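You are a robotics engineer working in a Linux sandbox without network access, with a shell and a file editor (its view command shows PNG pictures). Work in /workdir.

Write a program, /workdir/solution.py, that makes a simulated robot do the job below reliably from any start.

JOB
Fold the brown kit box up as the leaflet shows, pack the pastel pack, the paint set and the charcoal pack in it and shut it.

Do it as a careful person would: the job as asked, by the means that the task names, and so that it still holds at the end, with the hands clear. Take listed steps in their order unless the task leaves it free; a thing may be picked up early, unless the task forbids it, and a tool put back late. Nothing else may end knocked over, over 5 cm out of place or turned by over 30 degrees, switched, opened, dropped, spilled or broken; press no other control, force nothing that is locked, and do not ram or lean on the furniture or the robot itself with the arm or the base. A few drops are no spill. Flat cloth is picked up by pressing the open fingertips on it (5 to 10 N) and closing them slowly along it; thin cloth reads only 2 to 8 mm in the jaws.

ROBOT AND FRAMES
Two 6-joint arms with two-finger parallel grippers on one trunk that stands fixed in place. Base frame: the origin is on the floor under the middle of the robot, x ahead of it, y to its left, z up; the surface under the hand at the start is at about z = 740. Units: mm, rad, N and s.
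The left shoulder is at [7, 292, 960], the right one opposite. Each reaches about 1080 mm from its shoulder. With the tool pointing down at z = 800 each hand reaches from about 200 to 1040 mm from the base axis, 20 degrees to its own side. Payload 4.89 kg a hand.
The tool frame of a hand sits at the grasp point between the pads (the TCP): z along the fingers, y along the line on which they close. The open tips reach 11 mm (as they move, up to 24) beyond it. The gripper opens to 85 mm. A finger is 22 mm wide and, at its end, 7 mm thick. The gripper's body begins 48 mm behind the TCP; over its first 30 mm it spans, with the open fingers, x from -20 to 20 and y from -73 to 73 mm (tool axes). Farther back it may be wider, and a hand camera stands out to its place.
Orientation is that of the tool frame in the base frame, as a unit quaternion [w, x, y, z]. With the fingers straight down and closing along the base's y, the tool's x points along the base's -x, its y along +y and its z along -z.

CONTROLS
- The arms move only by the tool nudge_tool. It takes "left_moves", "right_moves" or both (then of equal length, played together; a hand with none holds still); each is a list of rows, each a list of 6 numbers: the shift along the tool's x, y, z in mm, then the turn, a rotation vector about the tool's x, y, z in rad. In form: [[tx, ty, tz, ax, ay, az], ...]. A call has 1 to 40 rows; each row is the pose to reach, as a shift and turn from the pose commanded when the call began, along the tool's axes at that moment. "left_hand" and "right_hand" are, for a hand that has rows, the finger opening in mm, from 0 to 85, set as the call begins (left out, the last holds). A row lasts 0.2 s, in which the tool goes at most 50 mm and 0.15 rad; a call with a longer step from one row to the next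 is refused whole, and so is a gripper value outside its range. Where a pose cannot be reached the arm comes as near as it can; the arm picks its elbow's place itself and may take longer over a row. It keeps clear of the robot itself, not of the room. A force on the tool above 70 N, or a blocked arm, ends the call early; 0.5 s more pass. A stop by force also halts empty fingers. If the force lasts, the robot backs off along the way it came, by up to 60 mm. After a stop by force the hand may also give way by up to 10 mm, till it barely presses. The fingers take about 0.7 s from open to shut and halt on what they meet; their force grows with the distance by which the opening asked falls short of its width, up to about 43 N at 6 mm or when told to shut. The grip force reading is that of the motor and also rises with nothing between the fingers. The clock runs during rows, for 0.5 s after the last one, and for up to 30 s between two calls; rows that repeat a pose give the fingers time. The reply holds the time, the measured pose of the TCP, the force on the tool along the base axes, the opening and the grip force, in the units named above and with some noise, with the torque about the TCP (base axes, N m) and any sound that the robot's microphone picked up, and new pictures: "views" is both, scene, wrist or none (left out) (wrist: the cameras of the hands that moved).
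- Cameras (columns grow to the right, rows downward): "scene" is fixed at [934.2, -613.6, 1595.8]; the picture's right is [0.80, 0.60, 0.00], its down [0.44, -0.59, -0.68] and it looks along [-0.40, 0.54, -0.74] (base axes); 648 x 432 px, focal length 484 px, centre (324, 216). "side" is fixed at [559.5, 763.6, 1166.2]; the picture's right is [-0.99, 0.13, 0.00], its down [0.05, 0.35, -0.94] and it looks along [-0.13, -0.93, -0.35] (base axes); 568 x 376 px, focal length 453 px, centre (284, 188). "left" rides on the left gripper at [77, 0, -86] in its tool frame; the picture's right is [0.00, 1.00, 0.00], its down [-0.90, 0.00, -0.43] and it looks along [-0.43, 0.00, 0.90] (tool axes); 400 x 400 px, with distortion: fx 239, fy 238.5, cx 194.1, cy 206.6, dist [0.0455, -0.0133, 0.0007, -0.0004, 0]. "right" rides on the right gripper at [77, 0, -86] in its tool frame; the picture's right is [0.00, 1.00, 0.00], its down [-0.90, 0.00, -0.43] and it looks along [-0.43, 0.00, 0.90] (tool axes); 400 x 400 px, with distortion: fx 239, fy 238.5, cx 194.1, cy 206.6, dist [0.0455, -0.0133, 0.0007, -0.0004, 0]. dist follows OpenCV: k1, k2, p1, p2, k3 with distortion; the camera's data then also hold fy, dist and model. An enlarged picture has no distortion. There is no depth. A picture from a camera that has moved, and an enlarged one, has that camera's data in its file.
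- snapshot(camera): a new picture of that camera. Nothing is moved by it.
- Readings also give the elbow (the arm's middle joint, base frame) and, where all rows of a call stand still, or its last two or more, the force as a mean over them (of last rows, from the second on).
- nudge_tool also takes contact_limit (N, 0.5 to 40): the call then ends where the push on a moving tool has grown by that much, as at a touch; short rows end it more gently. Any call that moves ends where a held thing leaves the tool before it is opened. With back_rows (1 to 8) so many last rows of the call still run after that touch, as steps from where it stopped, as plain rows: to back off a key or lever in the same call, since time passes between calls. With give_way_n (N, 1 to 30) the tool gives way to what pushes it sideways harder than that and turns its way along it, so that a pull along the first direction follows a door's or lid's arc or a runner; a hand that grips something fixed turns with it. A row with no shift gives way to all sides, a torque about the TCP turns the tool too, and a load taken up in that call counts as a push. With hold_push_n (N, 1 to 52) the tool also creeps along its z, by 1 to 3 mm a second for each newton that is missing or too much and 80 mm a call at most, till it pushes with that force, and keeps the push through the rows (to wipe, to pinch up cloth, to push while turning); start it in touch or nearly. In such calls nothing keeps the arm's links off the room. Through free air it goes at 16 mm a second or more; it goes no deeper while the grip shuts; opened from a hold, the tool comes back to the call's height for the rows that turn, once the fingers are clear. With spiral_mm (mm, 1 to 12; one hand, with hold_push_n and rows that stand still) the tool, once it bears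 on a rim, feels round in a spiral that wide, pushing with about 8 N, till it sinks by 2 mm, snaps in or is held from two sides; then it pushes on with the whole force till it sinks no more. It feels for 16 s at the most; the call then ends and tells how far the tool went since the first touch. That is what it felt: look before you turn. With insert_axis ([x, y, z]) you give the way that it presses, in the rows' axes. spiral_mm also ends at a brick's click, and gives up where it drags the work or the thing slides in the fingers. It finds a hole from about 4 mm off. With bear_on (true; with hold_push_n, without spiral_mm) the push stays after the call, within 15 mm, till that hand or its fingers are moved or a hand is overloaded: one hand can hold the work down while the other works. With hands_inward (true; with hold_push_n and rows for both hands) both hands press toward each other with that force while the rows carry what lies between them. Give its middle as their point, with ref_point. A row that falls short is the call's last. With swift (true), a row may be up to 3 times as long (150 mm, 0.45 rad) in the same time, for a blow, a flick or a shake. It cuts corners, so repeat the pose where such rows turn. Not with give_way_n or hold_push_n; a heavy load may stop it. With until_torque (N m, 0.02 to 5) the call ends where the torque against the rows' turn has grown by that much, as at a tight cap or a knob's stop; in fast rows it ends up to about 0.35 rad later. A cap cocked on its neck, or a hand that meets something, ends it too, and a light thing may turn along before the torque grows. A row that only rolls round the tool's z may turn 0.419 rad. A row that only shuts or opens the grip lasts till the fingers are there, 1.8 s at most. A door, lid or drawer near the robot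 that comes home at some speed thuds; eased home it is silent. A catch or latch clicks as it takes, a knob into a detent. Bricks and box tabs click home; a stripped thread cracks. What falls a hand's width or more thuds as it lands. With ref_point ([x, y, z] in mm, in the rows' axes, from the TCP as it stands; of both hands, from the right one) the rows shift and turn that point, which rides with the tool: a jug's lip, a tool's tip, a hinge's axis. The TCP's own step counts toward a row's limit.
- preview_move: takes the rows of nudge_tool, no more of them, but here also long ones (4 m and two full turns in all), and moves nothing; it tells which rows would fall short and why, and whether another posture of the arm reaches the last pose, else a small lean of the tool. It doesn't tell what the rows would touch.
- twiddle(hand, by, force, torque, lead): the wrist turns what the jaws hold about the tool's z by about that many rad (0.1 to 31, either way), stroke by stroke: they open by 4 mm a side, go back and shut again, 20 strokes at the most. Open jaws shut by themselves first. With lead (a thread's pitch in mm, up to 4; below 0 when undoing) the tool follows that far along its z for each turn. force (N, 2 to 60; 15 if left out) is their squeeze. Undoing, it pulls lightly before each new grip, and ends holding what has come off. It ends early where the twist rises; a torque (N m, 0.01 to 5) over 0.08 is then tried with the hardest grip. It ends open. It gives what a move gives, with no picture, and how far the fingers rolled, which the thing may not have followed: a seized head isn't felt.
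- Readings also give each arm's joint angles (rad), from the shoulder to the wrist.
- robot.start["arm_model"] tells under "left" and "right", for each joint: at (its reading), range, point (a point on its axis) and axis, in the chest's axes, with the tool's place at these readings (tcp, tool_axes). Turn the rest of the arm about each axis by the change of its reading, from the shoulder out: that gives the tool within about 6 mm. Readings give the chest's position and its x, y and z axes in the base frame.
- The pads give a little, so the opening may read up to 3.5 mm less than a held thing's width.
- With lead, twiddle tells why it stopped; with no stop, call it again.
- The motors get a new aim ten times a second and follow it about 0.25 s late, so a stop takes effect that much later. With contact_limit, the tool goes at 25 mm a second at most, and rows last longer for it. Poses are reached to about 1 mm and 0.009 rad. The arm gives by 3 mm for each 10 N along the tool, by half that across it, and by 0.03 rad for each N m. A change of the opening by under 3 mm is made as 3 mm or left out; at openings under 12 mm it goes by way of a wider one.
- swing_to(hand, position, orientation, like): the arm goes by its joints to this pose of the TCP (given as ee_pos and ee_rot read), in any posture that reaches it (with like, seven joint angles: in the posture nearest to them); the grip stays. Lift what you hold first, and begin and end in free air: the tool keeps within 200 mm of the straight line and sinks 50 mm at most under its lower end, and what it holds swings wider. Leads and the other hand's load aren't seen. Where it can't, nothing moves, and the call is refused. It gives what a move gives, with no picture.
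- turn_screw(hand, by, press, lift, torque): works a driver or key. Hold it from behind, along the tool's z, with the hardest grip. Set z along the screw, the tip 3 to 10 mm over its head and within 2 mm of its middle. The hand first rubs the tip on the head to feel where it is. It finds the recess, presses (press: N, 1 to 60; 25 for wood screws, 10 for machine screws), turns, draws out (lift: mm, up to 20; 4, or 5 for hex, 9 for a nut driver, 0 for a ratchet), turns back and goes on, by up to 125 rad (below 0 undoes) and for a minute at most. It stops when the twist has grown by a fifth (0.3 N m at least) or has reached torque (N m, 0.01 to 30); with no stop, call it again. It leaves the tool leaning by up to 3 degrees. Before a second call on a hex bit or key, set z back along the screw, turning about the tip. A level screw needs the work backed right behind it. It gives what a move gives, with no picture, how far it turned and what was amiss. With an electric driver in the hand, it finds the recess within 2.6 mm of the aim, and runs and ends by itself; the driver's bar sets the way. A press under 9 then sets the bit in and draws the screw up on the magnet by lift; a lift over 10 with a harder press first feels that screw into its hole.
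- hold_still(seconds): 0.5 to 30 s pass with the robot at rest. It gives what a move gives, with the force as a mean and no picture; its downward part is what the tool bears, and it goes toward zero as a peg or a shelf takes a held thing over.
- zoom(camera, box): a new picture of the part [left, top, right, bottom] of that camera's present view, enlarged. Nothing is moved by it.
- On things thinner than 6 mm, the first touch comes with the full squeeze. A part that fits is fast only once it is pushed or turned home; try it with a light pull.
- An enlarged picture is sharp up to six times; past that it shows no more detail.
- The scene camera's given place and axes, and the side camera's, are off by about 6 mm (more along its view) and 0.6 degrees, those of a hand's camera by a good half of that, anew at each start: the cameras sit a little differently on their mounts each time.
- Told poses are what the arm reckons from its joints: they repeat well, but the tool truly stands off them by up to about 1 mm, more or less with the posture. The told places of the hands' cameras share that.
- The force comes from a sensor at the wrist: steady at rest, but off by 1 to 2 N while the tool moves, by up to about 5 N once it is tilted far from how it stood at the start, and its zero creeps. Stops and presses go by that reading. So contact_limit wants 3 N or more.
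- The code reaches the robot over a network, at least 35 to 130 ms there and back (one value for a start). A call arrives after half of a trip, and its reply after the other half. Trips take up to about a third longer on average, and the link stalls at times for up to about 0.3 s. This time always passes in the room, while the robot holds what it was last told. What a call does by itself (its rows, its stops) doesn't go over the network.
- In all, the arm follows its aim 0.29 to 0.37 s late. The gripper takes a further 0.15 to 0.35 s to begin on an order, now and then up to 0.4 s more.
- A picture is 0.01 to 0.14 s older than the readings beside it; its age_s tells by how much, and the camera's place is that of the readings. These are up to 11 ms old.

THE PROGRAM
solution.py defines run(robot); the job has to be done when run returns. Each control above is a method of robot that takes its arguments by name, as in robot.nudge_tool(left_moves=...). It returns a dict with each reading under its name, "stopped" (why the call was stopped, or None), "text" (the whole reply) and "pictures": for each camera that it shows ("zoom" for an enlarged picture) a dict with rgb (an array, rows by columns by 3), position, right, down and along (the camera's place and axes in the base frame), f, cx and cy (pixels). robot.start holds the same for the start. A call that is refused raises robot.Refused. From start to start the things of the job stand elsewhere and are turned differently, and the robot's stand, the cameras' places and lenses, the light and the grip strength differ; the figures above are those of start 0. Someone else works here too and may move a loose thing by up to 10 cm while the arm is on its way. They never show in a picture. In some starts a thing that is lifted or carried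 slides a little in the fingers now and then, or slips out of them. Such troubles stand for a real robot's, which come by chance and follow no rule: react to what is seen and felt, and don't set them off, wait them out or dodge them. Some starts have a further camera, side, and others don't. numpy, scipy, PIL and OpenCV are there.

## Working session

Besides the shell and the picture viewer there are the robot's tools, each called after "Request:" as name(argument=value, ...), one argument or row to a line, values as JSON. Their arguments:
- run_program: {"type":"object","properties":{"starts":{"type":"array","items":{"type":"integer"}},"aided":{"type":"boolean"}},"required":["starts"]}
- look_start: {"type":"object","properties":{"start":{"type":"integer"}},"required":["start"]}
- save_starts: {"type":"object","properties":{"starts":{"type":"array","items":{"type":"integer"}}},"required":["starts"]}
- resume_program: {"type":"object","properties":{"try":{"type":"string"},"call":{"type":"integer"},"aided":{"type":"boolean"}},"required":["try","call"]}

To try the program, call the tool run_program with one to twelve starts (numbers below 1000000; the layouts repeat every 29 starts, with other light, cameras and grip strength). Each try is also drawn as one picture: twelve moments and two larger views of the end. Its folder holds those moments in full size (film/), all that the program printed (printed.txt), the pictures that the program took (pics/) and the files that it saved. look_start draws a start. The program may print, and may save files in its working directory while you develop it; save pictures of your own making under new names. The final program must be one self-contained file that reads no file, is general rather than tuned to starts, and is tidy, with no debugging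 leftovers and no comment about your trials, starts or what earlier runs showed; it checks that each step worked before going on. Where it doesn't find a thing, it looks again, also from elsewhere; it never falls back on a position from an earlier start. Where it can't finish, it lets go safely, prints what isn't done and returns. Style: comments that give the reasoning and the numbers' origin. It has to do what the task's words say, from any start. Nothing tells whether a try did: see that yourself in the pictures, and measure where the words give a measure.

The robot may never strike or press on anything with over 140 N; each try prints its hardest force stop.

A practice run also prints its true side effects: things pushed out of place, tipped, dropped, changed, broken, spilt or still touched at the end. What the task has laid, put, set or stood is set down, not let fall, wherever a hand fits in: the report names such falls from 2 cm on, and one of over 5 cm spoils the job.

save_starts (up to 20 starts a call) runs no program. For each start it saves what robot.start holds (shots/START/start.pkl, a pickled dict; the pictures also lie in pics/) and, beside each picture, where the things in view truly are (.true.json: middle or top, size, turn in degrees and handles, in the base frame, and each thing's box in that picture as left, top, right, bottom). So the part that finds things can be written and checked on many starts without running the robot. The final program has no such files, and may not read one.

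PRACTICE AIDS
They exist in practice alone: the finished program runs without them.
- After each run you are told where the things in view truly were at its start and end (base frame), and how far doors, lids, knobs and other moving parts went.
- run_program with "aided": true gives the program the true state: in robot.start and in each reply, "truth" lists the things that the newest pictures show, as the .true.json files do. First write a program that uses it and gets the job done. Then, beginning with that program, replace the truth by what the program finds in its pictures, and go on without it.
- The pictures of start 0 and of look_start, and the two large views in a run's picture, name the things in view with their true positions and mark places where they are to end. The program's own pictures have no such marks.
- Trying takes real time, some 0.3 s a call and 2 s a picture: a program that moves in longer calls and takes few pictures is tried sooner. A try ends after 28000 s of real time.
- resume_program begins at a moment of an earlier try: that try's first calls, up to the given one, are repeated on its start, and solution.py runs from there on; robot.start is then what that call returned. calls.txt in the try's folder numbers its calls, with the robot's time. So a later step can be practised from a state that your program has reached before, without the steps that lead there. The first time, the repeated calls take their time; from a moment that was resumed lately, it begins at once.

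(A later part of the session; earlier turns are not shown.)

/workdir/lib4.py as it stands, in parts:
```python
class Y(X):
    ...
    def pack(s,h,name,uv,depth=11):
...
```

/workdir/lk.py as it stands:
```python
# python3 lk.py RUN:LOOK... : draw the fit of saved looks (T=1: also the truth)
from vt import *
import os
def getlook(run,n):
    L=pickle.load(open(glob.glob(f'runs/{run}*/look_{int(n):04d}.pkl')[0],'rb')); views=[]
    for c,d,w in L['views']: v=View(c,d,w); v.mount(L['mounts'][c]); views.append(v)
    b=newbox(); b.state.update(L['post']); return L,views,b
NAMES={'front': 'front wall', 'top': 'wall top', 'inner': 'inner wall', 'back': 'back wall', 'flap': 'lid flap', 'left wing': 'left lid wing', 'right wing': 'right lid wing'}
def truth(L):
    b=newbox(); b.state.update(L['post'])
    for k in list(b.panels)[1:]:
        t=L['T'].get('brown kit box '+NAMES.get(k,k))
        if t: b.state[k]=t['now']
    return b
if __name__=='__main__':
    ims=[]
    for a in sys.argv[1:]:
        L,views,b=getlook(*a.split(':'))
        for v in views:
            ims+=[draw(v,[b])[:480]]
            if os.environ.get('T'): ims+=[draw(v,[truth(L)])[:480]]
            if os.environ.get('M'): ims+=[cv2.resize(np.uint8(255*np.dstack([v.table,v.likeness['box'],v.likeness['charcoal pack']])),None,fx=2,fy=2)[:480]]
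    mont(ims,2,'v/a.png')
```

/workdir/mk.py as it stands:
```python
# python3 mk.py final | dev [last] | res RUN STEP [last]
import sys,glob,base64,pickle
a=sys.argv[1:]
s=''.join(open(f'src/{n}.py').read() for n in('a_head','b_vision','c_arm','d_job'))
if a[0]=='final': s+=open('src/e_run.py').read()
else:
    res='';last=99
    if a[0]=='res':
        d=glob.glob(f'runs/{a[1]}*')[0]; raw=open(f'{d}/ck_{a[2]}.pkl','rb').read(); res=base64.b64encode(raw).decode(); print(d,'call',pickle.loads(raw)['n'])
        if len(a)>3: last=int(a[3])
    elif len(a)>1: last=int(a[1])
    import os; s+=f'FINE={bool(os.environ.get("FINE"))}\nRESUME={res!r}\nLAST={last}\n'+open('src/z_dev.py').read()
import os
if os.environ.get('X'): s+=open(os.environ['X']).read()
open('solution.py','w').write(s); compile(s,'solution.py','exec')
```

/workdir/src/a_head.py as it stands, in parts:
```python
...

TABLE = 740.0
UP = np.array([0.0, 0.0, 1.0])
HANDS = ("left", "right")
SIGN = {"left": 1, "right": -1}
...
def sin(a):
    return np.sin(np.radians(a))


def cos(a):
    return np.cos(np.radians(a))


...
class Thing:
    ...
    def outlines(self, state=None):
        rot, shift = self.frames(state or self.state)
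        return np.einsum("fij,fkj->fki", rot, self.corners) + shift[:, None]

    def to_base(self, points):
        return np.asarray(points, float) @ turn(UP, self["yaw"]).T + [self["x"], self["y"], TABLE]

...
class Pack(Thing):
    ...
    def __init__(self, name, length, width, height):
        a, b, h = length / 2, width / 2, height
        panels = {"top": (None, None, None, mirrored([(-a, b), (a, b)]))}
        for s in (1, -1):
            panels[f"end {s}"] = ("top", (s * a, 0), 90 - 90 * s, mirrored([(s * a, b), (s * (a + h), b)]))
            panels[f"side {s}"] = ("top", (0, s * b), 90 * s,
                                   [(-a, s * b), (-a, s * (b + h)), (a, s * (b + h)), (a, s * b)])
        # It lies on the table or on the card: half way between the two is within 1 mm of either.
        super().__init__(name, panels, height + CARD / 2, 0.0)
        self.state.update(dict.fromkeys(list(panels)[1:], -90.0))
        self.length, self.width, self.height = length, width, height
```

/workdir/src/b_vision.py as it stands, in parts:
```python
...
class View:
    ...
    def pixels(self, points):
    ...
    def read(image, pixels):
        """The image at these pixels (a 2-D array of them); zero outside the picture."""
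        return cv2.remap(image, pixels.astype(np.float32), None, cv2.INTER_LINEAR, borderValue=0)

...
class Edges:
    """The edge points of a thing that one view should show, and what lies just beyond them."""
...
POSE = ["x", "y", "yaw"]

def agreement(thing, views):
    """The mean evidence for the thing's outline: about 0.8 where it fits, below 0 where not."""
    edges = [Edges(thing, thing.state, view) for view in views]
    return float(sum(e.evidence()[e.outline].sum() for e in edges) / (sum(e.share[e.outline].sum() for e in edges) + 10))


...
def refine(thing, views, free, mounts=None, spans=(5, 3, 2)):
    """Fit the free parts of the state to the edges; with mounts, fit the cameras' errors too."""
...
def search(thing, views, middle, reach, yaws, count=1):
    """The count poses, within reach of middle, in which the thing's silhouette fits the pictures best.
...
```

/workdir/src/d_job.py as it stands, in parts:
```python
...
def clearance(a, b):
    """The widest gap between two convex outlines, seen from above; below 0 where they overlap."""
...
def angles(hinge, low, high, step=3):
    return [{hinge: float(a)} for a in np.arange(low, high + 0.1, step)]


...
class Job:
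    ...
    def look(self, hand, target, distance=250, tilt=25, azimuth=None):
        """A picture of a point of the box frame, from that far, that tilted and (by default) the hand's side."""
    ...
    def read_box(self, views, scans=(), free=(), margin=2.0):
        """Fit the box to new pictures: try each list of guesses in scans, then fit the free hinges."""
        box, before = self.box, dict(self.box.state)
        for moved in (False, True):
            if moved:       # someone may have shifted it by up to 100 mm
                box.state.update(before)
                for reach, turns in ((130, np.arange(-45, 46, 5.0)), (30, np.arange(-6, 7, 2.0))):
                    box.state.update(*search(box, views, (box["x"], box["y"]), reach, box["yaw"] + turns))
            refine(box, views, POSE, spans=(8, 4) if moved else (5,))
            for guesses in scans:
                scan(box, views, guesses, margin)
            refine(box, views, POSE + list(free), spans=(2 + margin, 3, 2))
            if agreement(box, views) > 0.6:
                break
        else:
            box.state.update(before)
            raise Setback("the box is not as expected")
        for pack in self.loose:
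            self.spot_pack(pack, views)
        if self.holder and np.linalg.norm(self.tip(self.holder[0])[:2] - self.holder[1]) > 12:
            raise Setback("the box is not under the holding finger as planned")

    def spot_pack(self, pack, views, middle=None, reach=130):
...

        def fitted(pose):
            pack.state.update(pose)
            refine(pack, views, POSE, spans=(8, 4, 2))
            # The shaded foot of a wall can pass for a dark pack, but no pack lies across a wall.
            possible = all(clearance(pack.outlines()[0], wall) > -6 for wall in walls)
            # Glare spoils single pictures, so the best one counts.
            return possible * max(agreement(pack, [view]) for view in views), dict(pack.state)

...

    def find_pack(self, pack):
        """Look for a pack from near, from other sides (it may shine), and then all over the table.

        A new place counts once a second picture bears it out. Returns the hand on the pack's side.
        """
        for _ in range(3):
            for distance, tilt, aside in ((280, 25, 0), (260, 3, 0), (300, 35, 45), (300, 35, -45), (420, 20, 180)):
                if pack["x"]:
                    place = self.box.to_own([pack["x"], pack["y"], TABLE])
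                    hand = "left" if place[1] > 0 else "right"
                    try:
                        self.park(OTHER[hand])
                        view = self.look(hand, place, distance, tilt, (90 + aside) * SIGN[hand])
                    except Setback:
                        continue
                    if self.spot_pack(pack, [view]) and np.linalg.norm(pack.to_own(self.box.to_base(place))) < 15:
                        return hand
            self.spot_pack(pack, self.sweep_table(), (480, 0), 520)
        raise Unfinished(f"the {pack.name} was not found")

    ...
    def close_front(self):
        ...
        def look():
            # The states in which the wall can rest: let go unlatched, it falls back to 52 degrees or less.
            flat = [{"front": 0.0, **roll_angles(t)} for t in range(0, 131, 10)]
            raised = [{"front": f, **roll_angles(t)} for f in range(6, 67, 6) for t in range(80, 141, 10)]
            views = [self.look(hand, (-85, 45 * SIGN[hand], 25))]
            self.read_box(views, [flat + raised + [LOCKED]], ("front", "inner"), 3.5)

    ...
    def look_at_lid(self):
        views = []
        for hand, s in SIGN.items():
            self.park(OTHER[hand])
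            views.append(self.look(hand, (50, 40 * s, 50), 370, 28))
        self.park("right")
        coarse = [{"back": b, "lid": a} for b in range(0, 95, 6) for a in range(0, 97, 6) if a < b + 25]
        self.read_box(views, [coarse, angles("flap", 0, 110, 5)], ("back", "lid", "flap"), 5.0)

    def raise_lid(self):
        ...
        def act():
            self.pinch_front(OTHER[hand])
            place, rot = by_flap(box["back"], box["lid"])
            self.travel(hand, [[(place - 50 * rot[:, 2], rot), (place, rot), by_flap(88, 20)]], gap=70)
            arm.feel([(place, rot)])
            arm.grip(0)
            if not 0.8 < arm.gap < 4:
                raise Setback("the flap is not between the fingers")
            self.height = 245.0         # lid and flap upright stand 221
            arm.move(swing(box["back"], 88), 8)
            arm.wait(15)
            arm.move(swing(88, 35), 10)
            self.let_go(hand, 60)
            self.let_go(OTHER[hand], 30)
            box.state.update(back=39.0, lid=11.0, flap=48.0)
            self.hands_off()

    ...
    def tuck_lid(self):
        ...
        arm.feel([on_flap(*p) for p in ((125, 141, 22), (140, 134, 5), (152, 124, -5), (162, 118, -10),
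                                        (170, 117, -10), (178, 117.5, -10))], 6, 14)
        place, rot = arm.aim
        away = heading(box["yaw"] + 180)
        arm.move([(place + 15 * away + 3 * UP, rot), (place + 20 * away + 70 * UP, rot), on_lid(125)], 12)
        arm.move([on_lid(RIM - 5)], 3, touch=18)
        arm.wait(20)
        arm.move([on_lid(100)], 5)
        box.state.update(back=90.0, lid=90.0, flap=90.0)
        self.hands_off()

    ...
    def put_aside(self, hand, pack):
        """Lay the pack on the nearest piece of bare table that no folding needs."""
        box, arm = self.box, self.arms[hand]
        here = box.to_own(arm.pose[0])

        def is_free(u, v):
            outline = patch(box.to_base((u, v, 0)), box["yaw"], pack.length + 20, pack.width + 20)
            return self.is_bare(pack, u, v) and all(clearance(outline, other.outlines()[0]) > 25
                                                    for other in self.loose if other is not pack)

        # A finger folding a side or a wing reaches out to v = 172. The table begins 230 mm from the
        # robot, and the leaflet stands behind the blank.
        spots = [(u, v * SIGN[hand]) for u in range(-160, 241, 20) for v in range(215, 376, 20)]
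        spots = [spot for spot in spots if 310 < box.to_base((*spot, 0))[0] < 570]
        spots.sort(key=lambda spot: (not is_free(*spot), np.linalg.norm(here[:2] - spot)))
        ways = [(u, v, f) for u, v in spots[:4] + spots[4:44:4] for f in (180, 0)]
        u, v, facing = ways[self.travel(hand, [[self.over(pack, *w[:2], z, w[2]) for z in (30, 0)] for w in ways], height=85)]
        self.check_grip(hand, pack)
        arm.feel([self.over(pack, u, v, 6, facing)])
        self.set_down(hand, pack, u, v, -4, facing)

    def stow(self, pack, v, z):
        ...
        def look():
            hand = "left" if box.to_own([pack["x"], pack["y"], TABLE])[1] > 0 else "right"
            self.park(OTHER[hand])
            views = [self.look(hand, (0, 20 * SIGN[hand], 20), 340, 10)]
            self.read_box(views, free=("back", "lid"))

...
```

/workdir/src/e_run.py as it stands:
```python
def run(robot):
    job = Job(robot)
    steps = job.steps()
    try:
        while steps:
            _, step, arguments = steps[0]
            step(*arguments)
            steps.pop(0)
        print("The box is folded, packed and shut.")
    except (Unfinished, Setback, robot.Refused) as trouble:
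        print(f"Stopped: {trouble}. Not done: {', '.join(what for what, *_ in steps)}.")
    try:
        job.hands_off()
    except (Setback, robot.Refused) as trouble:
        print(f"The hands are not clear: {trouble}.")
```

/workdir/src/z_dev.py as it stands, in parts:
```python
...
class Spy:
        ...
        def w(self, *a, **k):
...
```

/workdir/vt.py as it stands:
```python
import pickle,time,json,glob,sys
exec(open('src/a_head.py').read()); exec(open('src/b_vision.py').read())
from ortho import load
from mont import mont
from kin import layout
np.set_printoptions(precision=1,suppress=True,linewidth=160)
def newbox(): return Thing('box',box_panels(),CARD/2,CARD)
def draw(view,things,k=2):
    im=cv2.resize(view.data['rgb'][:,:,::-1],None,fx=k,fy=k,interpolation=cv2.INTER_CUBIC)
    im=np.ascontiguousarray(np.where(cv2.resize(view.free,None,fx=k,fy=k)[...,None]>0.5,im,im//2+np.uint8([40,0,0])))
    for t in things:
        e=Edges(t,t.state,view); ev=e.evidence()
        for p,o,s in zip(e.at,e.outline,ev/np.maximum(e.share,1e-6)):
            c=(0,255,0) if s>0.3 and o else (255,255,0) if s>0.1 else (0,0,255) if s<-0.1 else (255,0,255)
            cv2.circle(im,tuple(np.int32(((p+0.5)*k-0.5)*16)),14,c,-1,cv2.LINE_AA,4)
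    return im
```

View /workdir/v/a.png

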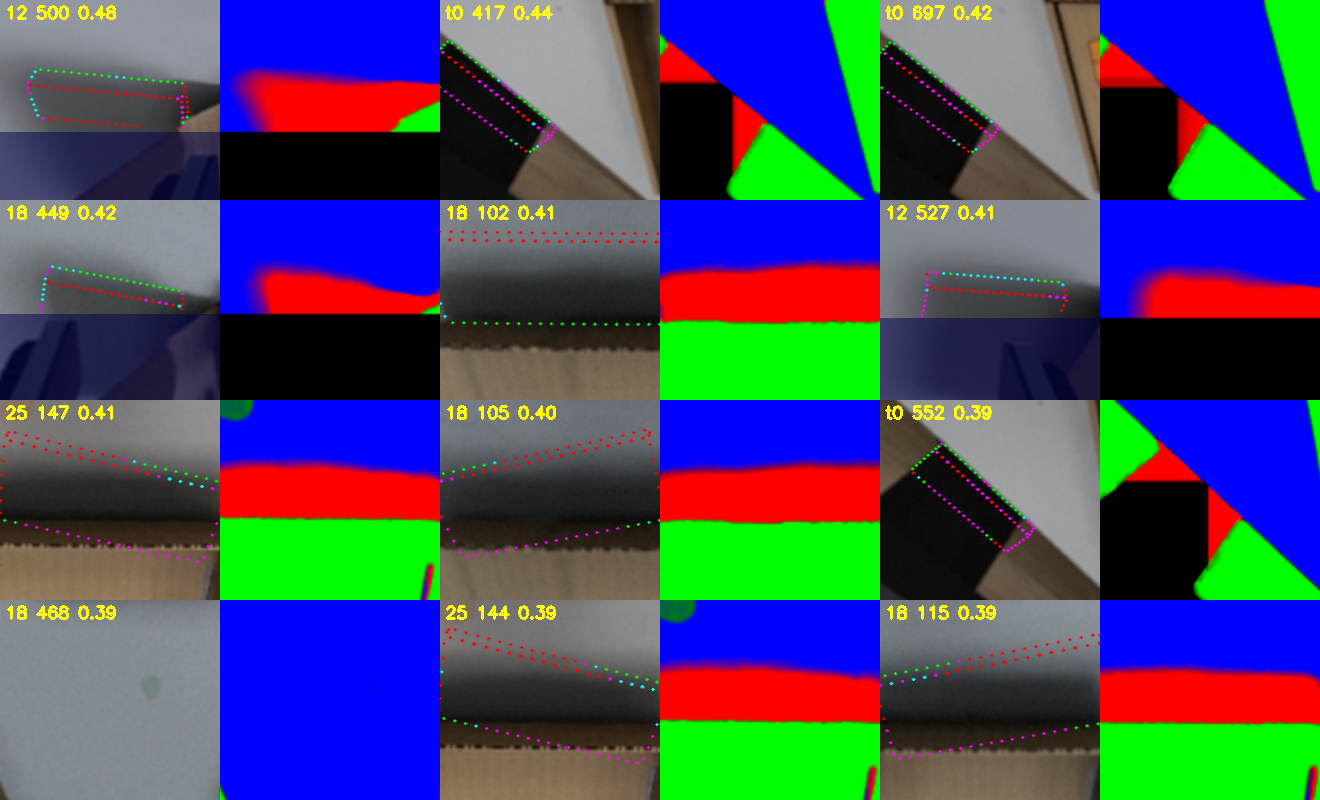

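```bash
cd /workdir && python3 - <<'EOF'
s=open('src/b_vision.py').read()
s=s.replace('''def agreement(thing, views):
    """The mean evidence for the thing's outline: about 0.8 where it fits, below 0 where not."""
    edges = [Edges(thing, thing.state, view) for view in views]
''','''def agreement(thing, views, margin=2.0):
    """The mean evidence for the thing's outline: about 0.8 where it fits, below 0 where not."""
    edges = [Edges(thing, thing.state, view, margin) for view in views]
''')
open('src/b_vision.py','w').write(s)
s=open('src/a_head.py').read()
s=s.replace('''        self.length, self.width, self.height = length, width, height
''','''        self.length, self.width, self.height = length, width, height

    def face(self):
        """A grid of points on its top."""
        return self.to_base([[(a * self.length, b * self.width, self.level) for a in (-0.4, -0.2, 0, 0.2, 0.4)]
                             for b in (-0.3, 0, 0.3)])
''')
open('src/a_head.py','w').write(s)
s=open('src/d_job.py').read()
old=s[s.index("        def fitted(pose):"):s.index("    def find_pack")]
new='''        def shown(view):
            # Read 5.5 mm from the edges, past the pack's own shadow; a part out of view counts against it.
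            margin = 5.5 * view.data["f"] / np.linalg.norm(view.place - pack.to_base((0, 0, 0)))
            return agreement(pack, [view], margin) * view.read(view.free, view.pixels(pack.face())).mean()

        def fitted(pose):
            pack.state.update(pose)
            refine(pack, views, POSE, spans=(8, 4, 2))
            # The shaded foot of a wall, or the robot's dark base, can pass for a dark pack.
            possible = pack["x"] > TABLE_EDGE and all(clearance(pack.outlines()[0], wall) > -6 for wall in walls)
            # Glare spoils single pictures, so the best one counts.
            return possible * max(map(shown, views)), dict(pack.state)

        # Where something still lies at the last place, it is the pack in glare, or only just shifted.
        if not middle and max(view.read(view.free - view.table - view.likeness["box"], view.pixels(pack.face())).mean()
                              for view in views) > 0.4:
            reach = 50
        score, pose = (0, None) if middle else fitted(before)
        found = score >= 0.42       # soft shadows reach 0.4
        if not found:
            guesses = search(pack, views, middle or (before["x"], before["y"]), reach, np.arange(0, 180, 10.0), 4)
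            score, pose = max(map(fitted, guesses), key=lambda fit: fit[0])
            found = score >= 0.5
        pack.state.update(pose if found else before)
        return found

'''
s=s.replace(old,new)
s=s.replace("((280, 25, 0), (260, 3, 0), (300, 35, 45), (300, 35, -45), (420, 20, 180))","((280, 25, 0), (420, 20, 180), (260, 3, 0), (300, 35, 45), (300, 35, -45))")
s=s.replace("if agreement(box, views) > 0.6:\n                break\n        else:\n            box.state.update(before)","if agreement(box, views) > (0.5 if moved else 0.45):\n                break\n        else:\n            box.state.update(before)")
s=s.replace("""        # A finger folding a side or a wing reaches out to v = 172. The table begins 230 mm from the
        # robot, and the leaflet stands behind the blank.""","""        # A finger folding a side or a wing reaches out to v = 172, and the leaflet stands behind the blank.""")
s=s.replace("if 310 < box.to_base((*spot, 0))[0] < 570]","if TABLE_EDGE + 80 < box.to_base((*spot, 0))[0] < 570]")
open('src/d_job.py','w').write(s)
s=open('src/a_head.py').read()
s=s.replace("TABLE = 740.0\n","TABLE = 740.0\nTABLE_EDGE = 230.0      # where it begins in front of the robot\n")
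open('src/a_head.py','w').write(s)
EOF
cat > be.py <<'EOF'
# box agreement of saved looks: at the fit, and with the box displaced and locally refined
from lk import *
rng=np.random.default_rng(0)
for run in sys.argv[1:]:
    out=[]
    for f in sorted(glob.glob(f'runs/{run}*/look_*.pkl')):
        n=int(f[-8:-4]); L,views,b=getlook(run,n); a=agreement(b,views); post=dict(b.state); w=[]
        for k in range(3):
            d=rng.uniform(15,60); t=rng.uniform(0,360); b.state.update(post); b.state.update(x=post['x']+d*cos(t),y=post['y']+d*sin(t),yaw=post['yaw']+rng.uniform(-8,8))
            refine(b,views,POSE,spans=(5,)); refine(b,views,POSE,spans=(4,3,2))
            if np.hypot(b['x']-post['x'],b['y']-post['y'])>4: w.append(agreement(b,views))
        out.append(f'{n}:{a:.2f}/{max(w+[-1]):.2f}')
    print(run,*out)
EOF
export OMP_NUM_THREADS=1; python3 be.py 043_start0 043_start25 > v/1.txt & python3 be.py 043_start12 043_start18 > v/2.txt; wait; cat v/1.txt v/2.txt
```

```text
043_start0 52:0.87/0.19 92:0.94/-0.36 99:0.87/-0.11 114:0.86/-0.20 124:0.88/-0.25 140:0.86/-0.13 143:0.87/-0.05 153:0.88/0.25 156:0.88/-0.09 166:0.88/-0.28 182:0.88/0.12 192:0.88/0.10 195:0.89/-0.03 205:0.89/0.31 221:0.75/-0.23 239:0.72/-0.26 257:0.70/0.15 306:0.66/0.47 312:0.91/-0.35 323:0.91/-0.24 330:0.80/-0.17 343:0.80/-0.43 356:0.79/-0.15 366:0.90/0.04 383:0.88/0.06 393:0.90/-0.32 409:0.90/-0.19 424:0.95/0.02 456:0.95/0.02 459:0.88/0.10 483:0.87/-0.06 488:0.88/-0.36 512:0.89/0.29 515:0.89/-0.22 559:0.95/-0.08 562:0.88/0.12 664:0.85/-0.11 674:0.95/-0.08 704:0.62/-0.03
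043_start25 49:0.92/-0.32 83:0.96/-0.27 90:0.92/0.08 106:0.91/0.29 116:0.90/-0.28 131:0.90/0.34 134:0.90/-0.16 144:0.90/-0.33 147:0.90/0.21 157:0.91/-0.23 173:0.92/-0.11 183:0.92/-0.23 186:0.92/-0.30 196:0.92/0.20 212:0.77/0.20 231:0.65/-0.24 246:0.64/-0.10 299:0.64/0.31 314:0.96/-0.10 321:0.62/0.09 336:0.96/-0.24 343:0.66/-0.29 358:0.96/-0.23 365:0.50/0.18 371:0.91/0.00 382:0.90/-0.05 389:0.79/-0.21 404:0.77/-0.37 414:0.90/-0.30 431:0.90/-0.29 441:0.89/-0.36 456:0.89/0.23 471:0.95/-0.20 503:0.95/-0.32 506:0.89/-0.11 530:0.63/0.12 535:0.90/-0.15 557:0.94/0.07 560:0.89/-0.37 588:0.90/-0.10 591:0.89/-0.33 625:0.89/-0.33 635:0.95/-0.00 665:0.94/0.28
043_start12 52:0.91/-0.27 69:0.91/0.24 79:0.90/-0.14 92:0.88/0.00 95:0.89/-0.17 109:0.89/0.01 112:0.89/-0.04 122:0.90/0.27 138:0.92/-0.04 148:0.92/-0.33 151:0.92/-0.01 161:0.92/0.09 177:0.76/0.16 191:0.73/0.17 206:0.69/-0.28 255:0.65/-0.32 261:0.90/-0.16 272:0.90/0.04 279:0.81/-0.34 295:0.79/-0.16 305:0.89/-0.01 339:0.96/-0.18 346:0.86/-0.24 360:0.86/0.31 370:0.90/-0.11 389:0.90/0.24 404:0.95/0.20 436:0.95/-0.09 439:0.83/-0.18 463:0.90/-0.00 468:0.88/-0.24 494:0.94/-0.34 497:0.87/0.25 521:0.87/-0.33 524:0.88/0.01 575:0.90/0.14 585:0.95/-0.17 619:0.93/-0.44
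043_start18 49:0.91/-0.06 64:0.91/-0.20 74:0.91/-0.28 89:0.91/0.27 92:0.90/0.18 102:0.90/-0.19 105:0.91/0.30 115:0.91/0.04 131:0.92/-0.19 141:0.92/-0.11 144:0.92/0.16 154:0.92/0.29 170:0.79/0.01 188:0.75/-0.17 203:0.71/0.05 251:0.69/-0.21 257:0.91/-0.39 268:0.90/-0.31 275:0.80/-0.21 289:0.77/-0.27 299:0.91/0.03 313:0.89/-0.17 323:0.90/-0.20 340:0.90/-0.22 355:0.95/0.22 387:0.94/-0.02 390:0.89/0.28 414:0.89/-0.30 419:0.88/-0.16 443:0.88/0.09 446:0.87/0.02 491:0.89/-0.14 501:0.95/0.04 531:0.95/-0.10
```

```bash
cd /workdir && python3 lk.py 043_start25:365 043_start25:530 043_start0:704 043_start25:321; grep "^LOOK #\(365\|530\|321\|343\)" runs/043_start25/log.txt | cut -c1-250; grep "^LOOK #704" runs/043_start0/log.txt | cut -c1-250
```

```text
LOOK #321 t622 read_box FAIL ag 0.62 cpu0.9 box(540,54,12) dpos [ 0.3 -0.2] dyaw -0.3 fron=90/90 top=88/88 inne=92/91 lside=90/89 lfear=90/90 lbear=86/85 rside=90/89 rfear=90/90 rbear=85/84 paste d[0.1 4.5] 2 paint d[ 1.9 -0.5] 1 charc d[ 1.5 -0.7] -
LOOK #343 t657 read_box FAIL ag 0.66 cpu0.9 box(541,54,12) dpos [1.1 0.6] dyaw 0.6 fron=90/90 top=88/88 inne=92/91 lside=90/89 lfear=90/90 lbear=86/85 rside=90/89 rfear=90/90 rbear=85/84 paste d[0.3 4.4] 3 paint d[ 1.9 -0.5] 1 charc d[ 1.5 -0.7] -0
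LOOK #365 t692 read_box  ag 0.63 cpu1.0 box(542,54,11) dpos [1.4 0.9] dyaw 0.4 fron=86/90 top=88/88 inne=92/91 lside=90/89 lfear=90/90 lbear=86/85 rside=90/89 rfear=90/90 rbear=85/84 paste d[0.4 4.6] 3 paint d[ 1.9 -0.5] 1 charc d[ 1.5 -0.7] -0
LOOK #530 t1025 read_box  ag 0.62 cpu0.2 box(503,48,12) dpos [0.2 0.2] dyaw -0.1 fron=90/90 top=88/85 inne=92/94 back=42/43 lid=5/6 flap=49/49 lside=90/89 lfear=90/90 lbear=86/86 lwing=96/96 rside=90/89 rfear=90/90 rbear=85/86 rwing=98/98 paint d[ 1.
LOOK #704 t1327 read_box  ag 0.62 cpu2.0 box(436,-58,-34) dpos [-1.2  0.9] dyaw -0.3 fron=90/90 top=88/84 inne=92/96 back=87/88 lid=92/92 flap=52/86 lside=90/89 lfear=90/90 lbear=86/90 lwing=98/97 rside=90/89 rfear=90/90 rbear=86/90 rwing=97/96 paint
```

View /workdir/v/a.png

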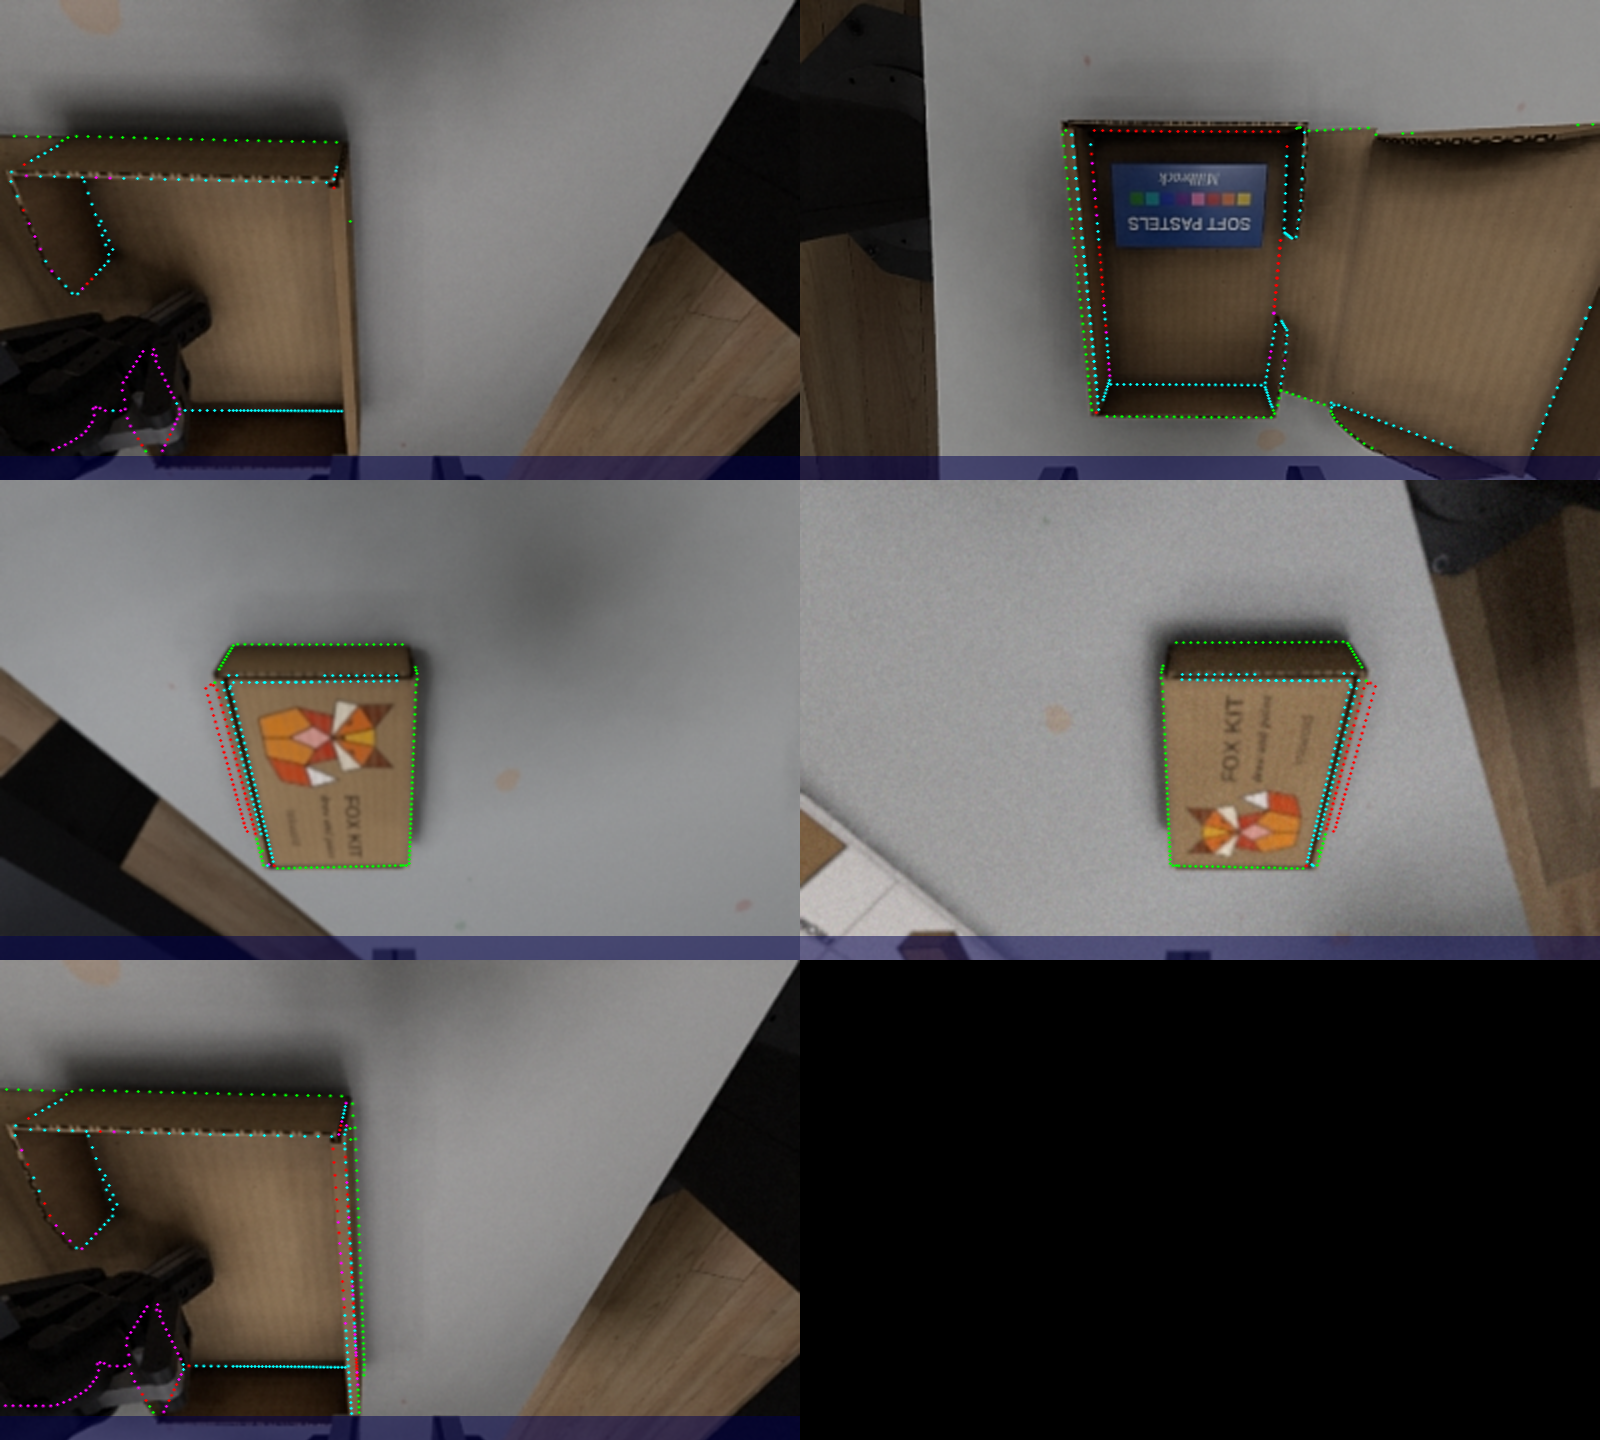

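```bash
cd /workdir && python3 - <<'EOF'
s=open('src/d_job.py').read()
s=s.replace("views = [self.look(hand, (-85, 45 * SIGN[hand], 25))]","views = [self.look(hand, (-105, 45 * SIGN[hand], 25))]")
s=s.replace("views = [self.look(hand, (0, 20 * SIGN[hand], 20), 340, 10)]","views = [self.look(hand, (0, 0, 20), 340, 6)]")
s=s.replace('''        coarse = [{"back": b, "lid": a} for b in range(0, 95, 6) for a in range(0, 97, 6) if a < b + 25]
        self.read_box(views, [coarse, angles("flap", 0, 110, 5)], ("back", "lid", "flap"), 5.0)
''','''        # The flap rests at about 50 degrees, unless it is tucked in.
        coarse = [{"back": b, "lid": a, "flap": 86 if b + a > 170 else 52}
                  for b in range(0, 95, 6) for a in range(0, 97, 6) if a < b + 25]
        self.read_box(views, [coarse], ("back", "lid", "flap"), 5.0)
''')
s=s.replace("box.state.update(back=39.0, lid=11.0, flap=48.0)","box.state.update(back=39.0, lid=11.0)")
s=s.replace("box.state.update(back=90.0, lid=90.0, flap=90.0)","box.state.update(back=88.0, lid=92.0, flap=86.0)")
open('src/d_job.py','w').write(s)
EOF
cat mock.py | head -60; export OMP_NUM_THREADS=1; python3 mk.py dev; (python3 mock.py $(seq 0 14) > v/1.txt 2>&1 & python3 mock.py $(seq 15 28) > v/2.txt 2>&1; wait); cut -c1-200 v/1.txt v/2.txt
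```

```text
import sys,re,collections,pickle
exec(''.join(open(f'src/{n}.py').read() for n in('a_head','b_vision','c_arm','d_job')))
from arms import M,caps
from kin import fk,layout
np.set_printoptions(precision=1,suppress=True,linewidth=200)
def ikc(m,p,R,q):
    q=q.copy()
    for k in range(25):
        t,Q,P,A=fk(m,q);e=np.r_[p-t,300*Rotation.from_matrix(R@Q.T).as_rotvec()]
        if np.linalg.norm(e)<1:break
        J=np.vstack([np.cross(A,t-P).T,300*A.T]);d=np.linalg.solve(J.T@J+100*np.eye(7),J.T@e);q+=d*min(1,0.3/np.abs(d).max())
    return q,np.linalg.norm(e)
LIN=np.linspace(0,1,14)[:,None]
def pts(c,skip=()):
    P=[];r=[];n=[]
    for k,(a,b,rad) in c.items():
        if k not in skip: P.append(a+(b-a)*LIN); r+=[rad]*14; n+=[k]*14
    return np.vstack(P),np.array(r),n
GR=('kn','kn2','fing','cam','box')
class Mock:
    class Refused(Exception): pass
    def __init__(s,n,T=None):
        S=pickle.load(open(f'shots/{n}/start.pkl','rb')); s.start=S; s.T=T or layout(n)
        s.q={h:np.array(S[h+'_joint angles'],float) for h in HANDS}; s.P={h:Arm(s,h).pose for h in HANDS}; s.g={h:85. for h in HANDS}; s.F={h:np.zeros(3) for h in HANDS}
        s.worst={}; s.step=''; s.fails=[]
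    def reply(s,stop=None):
        o={'stopped':stop,'text':'click','pictures':{}}
        for h in HANDS:
            x,y,z,w=Rotation.from_matrix(s.P[h][1]).as_quat(); o.update({h+'_ee_pos':s.P[h][0],h+'_ee_rot':[w,x,y,z],h+'_wrist_force':s.F[h],h+'_finger_gap':s.g[h],h+'_joint angles':s.q[h]})
        return o
    def margins(s,h,q,g):
        c=caps(h,q,g); P,r,n=pts(c); m={'elbow':(2.77-q[3])*300,'roll':np.degrees(3.054-abs(q[6]))}
        k=np.array([x not in('upper','fore') for x in n])
        m['body']=(np.hypot(np.maximum(P[:,0]-150,0),np.maximum(P[:,2]-820,0))-r)[k].min()-8
        o=OTHER[h]; Q,r2,n2=pts(caps(o,s.q[o],s.g[o])); D=cdist(P,Q)-r[:,None]-r2
        gg=np.outer([x in GR for x in n],[x in GR for x in n2])
        m['arm']=D[~gg].min()-GUARD; m['grip']=D[gg].min()
        L=s.T.get('leaflet')
        if L:
            a=heading(L['yaw']+90); l=(P-L['centre']); d=l@a+96.5; w=np.abs(l@heading(L['yaw']))-210; z=P[:,2]-740
            t=np.clip((d*134+z*265)/297**2,0,1); m['leaf']=(np.sqrt((d-134*t)**2+(z-265*t)**2+np.maximum(w,0)**2)-r).min()
        return m
    def run_rows(s,h,rows,g):
        p0,R0=s.P[h]; q=s.q[h]; prev=(p0,R0); worst={}
        for row in rows:
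            p,R=p0+R0@row[:3],R0@Rotation.from_rotvec(row[3:]).as_matrix(); tw=turn_between(prev[1],R)
            n=int(max(np.linalg.norm(p-prev[0])/60,np.linalg.norm(tw)/0.4))+1
            if np.linalg.norm(p-prev[0])<12 and np.linalg.norm(tw)<0.1 and row is not rows[-1]: continue
            for k in range(1,n+1):
                q,e=ikc(M[h],prev[0]+(p-prev[0])*k/n,prev[1]@Rotation.from_rotvec(tw*k/n).as_matrix(),q)
                m=s.margins(h,q,g); m['ik']=3-e if e>3 else 99
                for a,b in m.items(): worst[a]=min(worst.get(a,1e9),b)
            prev=(p,R)
        return q,prev,worst
    def who(s):
        fr=sys._getframe(2); w=[]
        while fr: w.append(fr.f_code.co_name); fr=fr.f_back
        return [x for x in w if x not in('<lambda>','move','feel','achieve','act','travel','can_follow','unwind','grip','lift','<module>','one','main')]
    def preview_move(s,**kw):
        (k,rows),=kw.items(); h=k.split('_')[0]; _,_,w=s.run_rows(h,rows,s.g[h])
0 [464.0, -84.0] -35 ['aside'] 
1 [376.0, 52.0] 19 [] 
2 [425.0, -108.0] 17 [] 
3 [423.0, 3.0] 31 [] 
4 [440.0, -7.0] 16 [] 
5 [457.0, -26.0] 0 [] 
6 [417.0, 70.0] -6 [] 
7 [423.0, -63.0] 8 [] 
8 [538.0, 137.0] -20 [] 
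9 [388.0, 44.0] -10 [] 
10 [489.0, 53.0] -17 ['aside'] 
11 [522.0, -60.0] 21 ['aside'] 
12 [450.0, -153.0] -34 ['aside'] 
13 [417.0, 43.0] 13 ['aside'] 
14 [424.0, -23.0] 16 ['aside'] 
15 [497.0, -56.0] 38 [] 
16 [419.0, 8.0] 35 [] 
17 [379.0, -51.0] 15 [] 
18 [367.0, -23.0] -6 [] fold.body=-0
19 [450.0, -29.0] 16 [] 
20 [368.0, 31.0] -27 [] 
21 [418.0, -42.0] -15 [] 
22 [389.0, -15.0] -4 [] 
23 [448.0, -79.0] -33 ['aside'] 
24 [468.0, -13.0] 30 [] 
25 [532.0, 55.0] 12 ['aside'] 
26 [463.0, 7.0] -18 [] 
27 [474.0, 33.0] 31 ['aside'] 
28 [506.0, -55.0] -33 ['aside'] 
```

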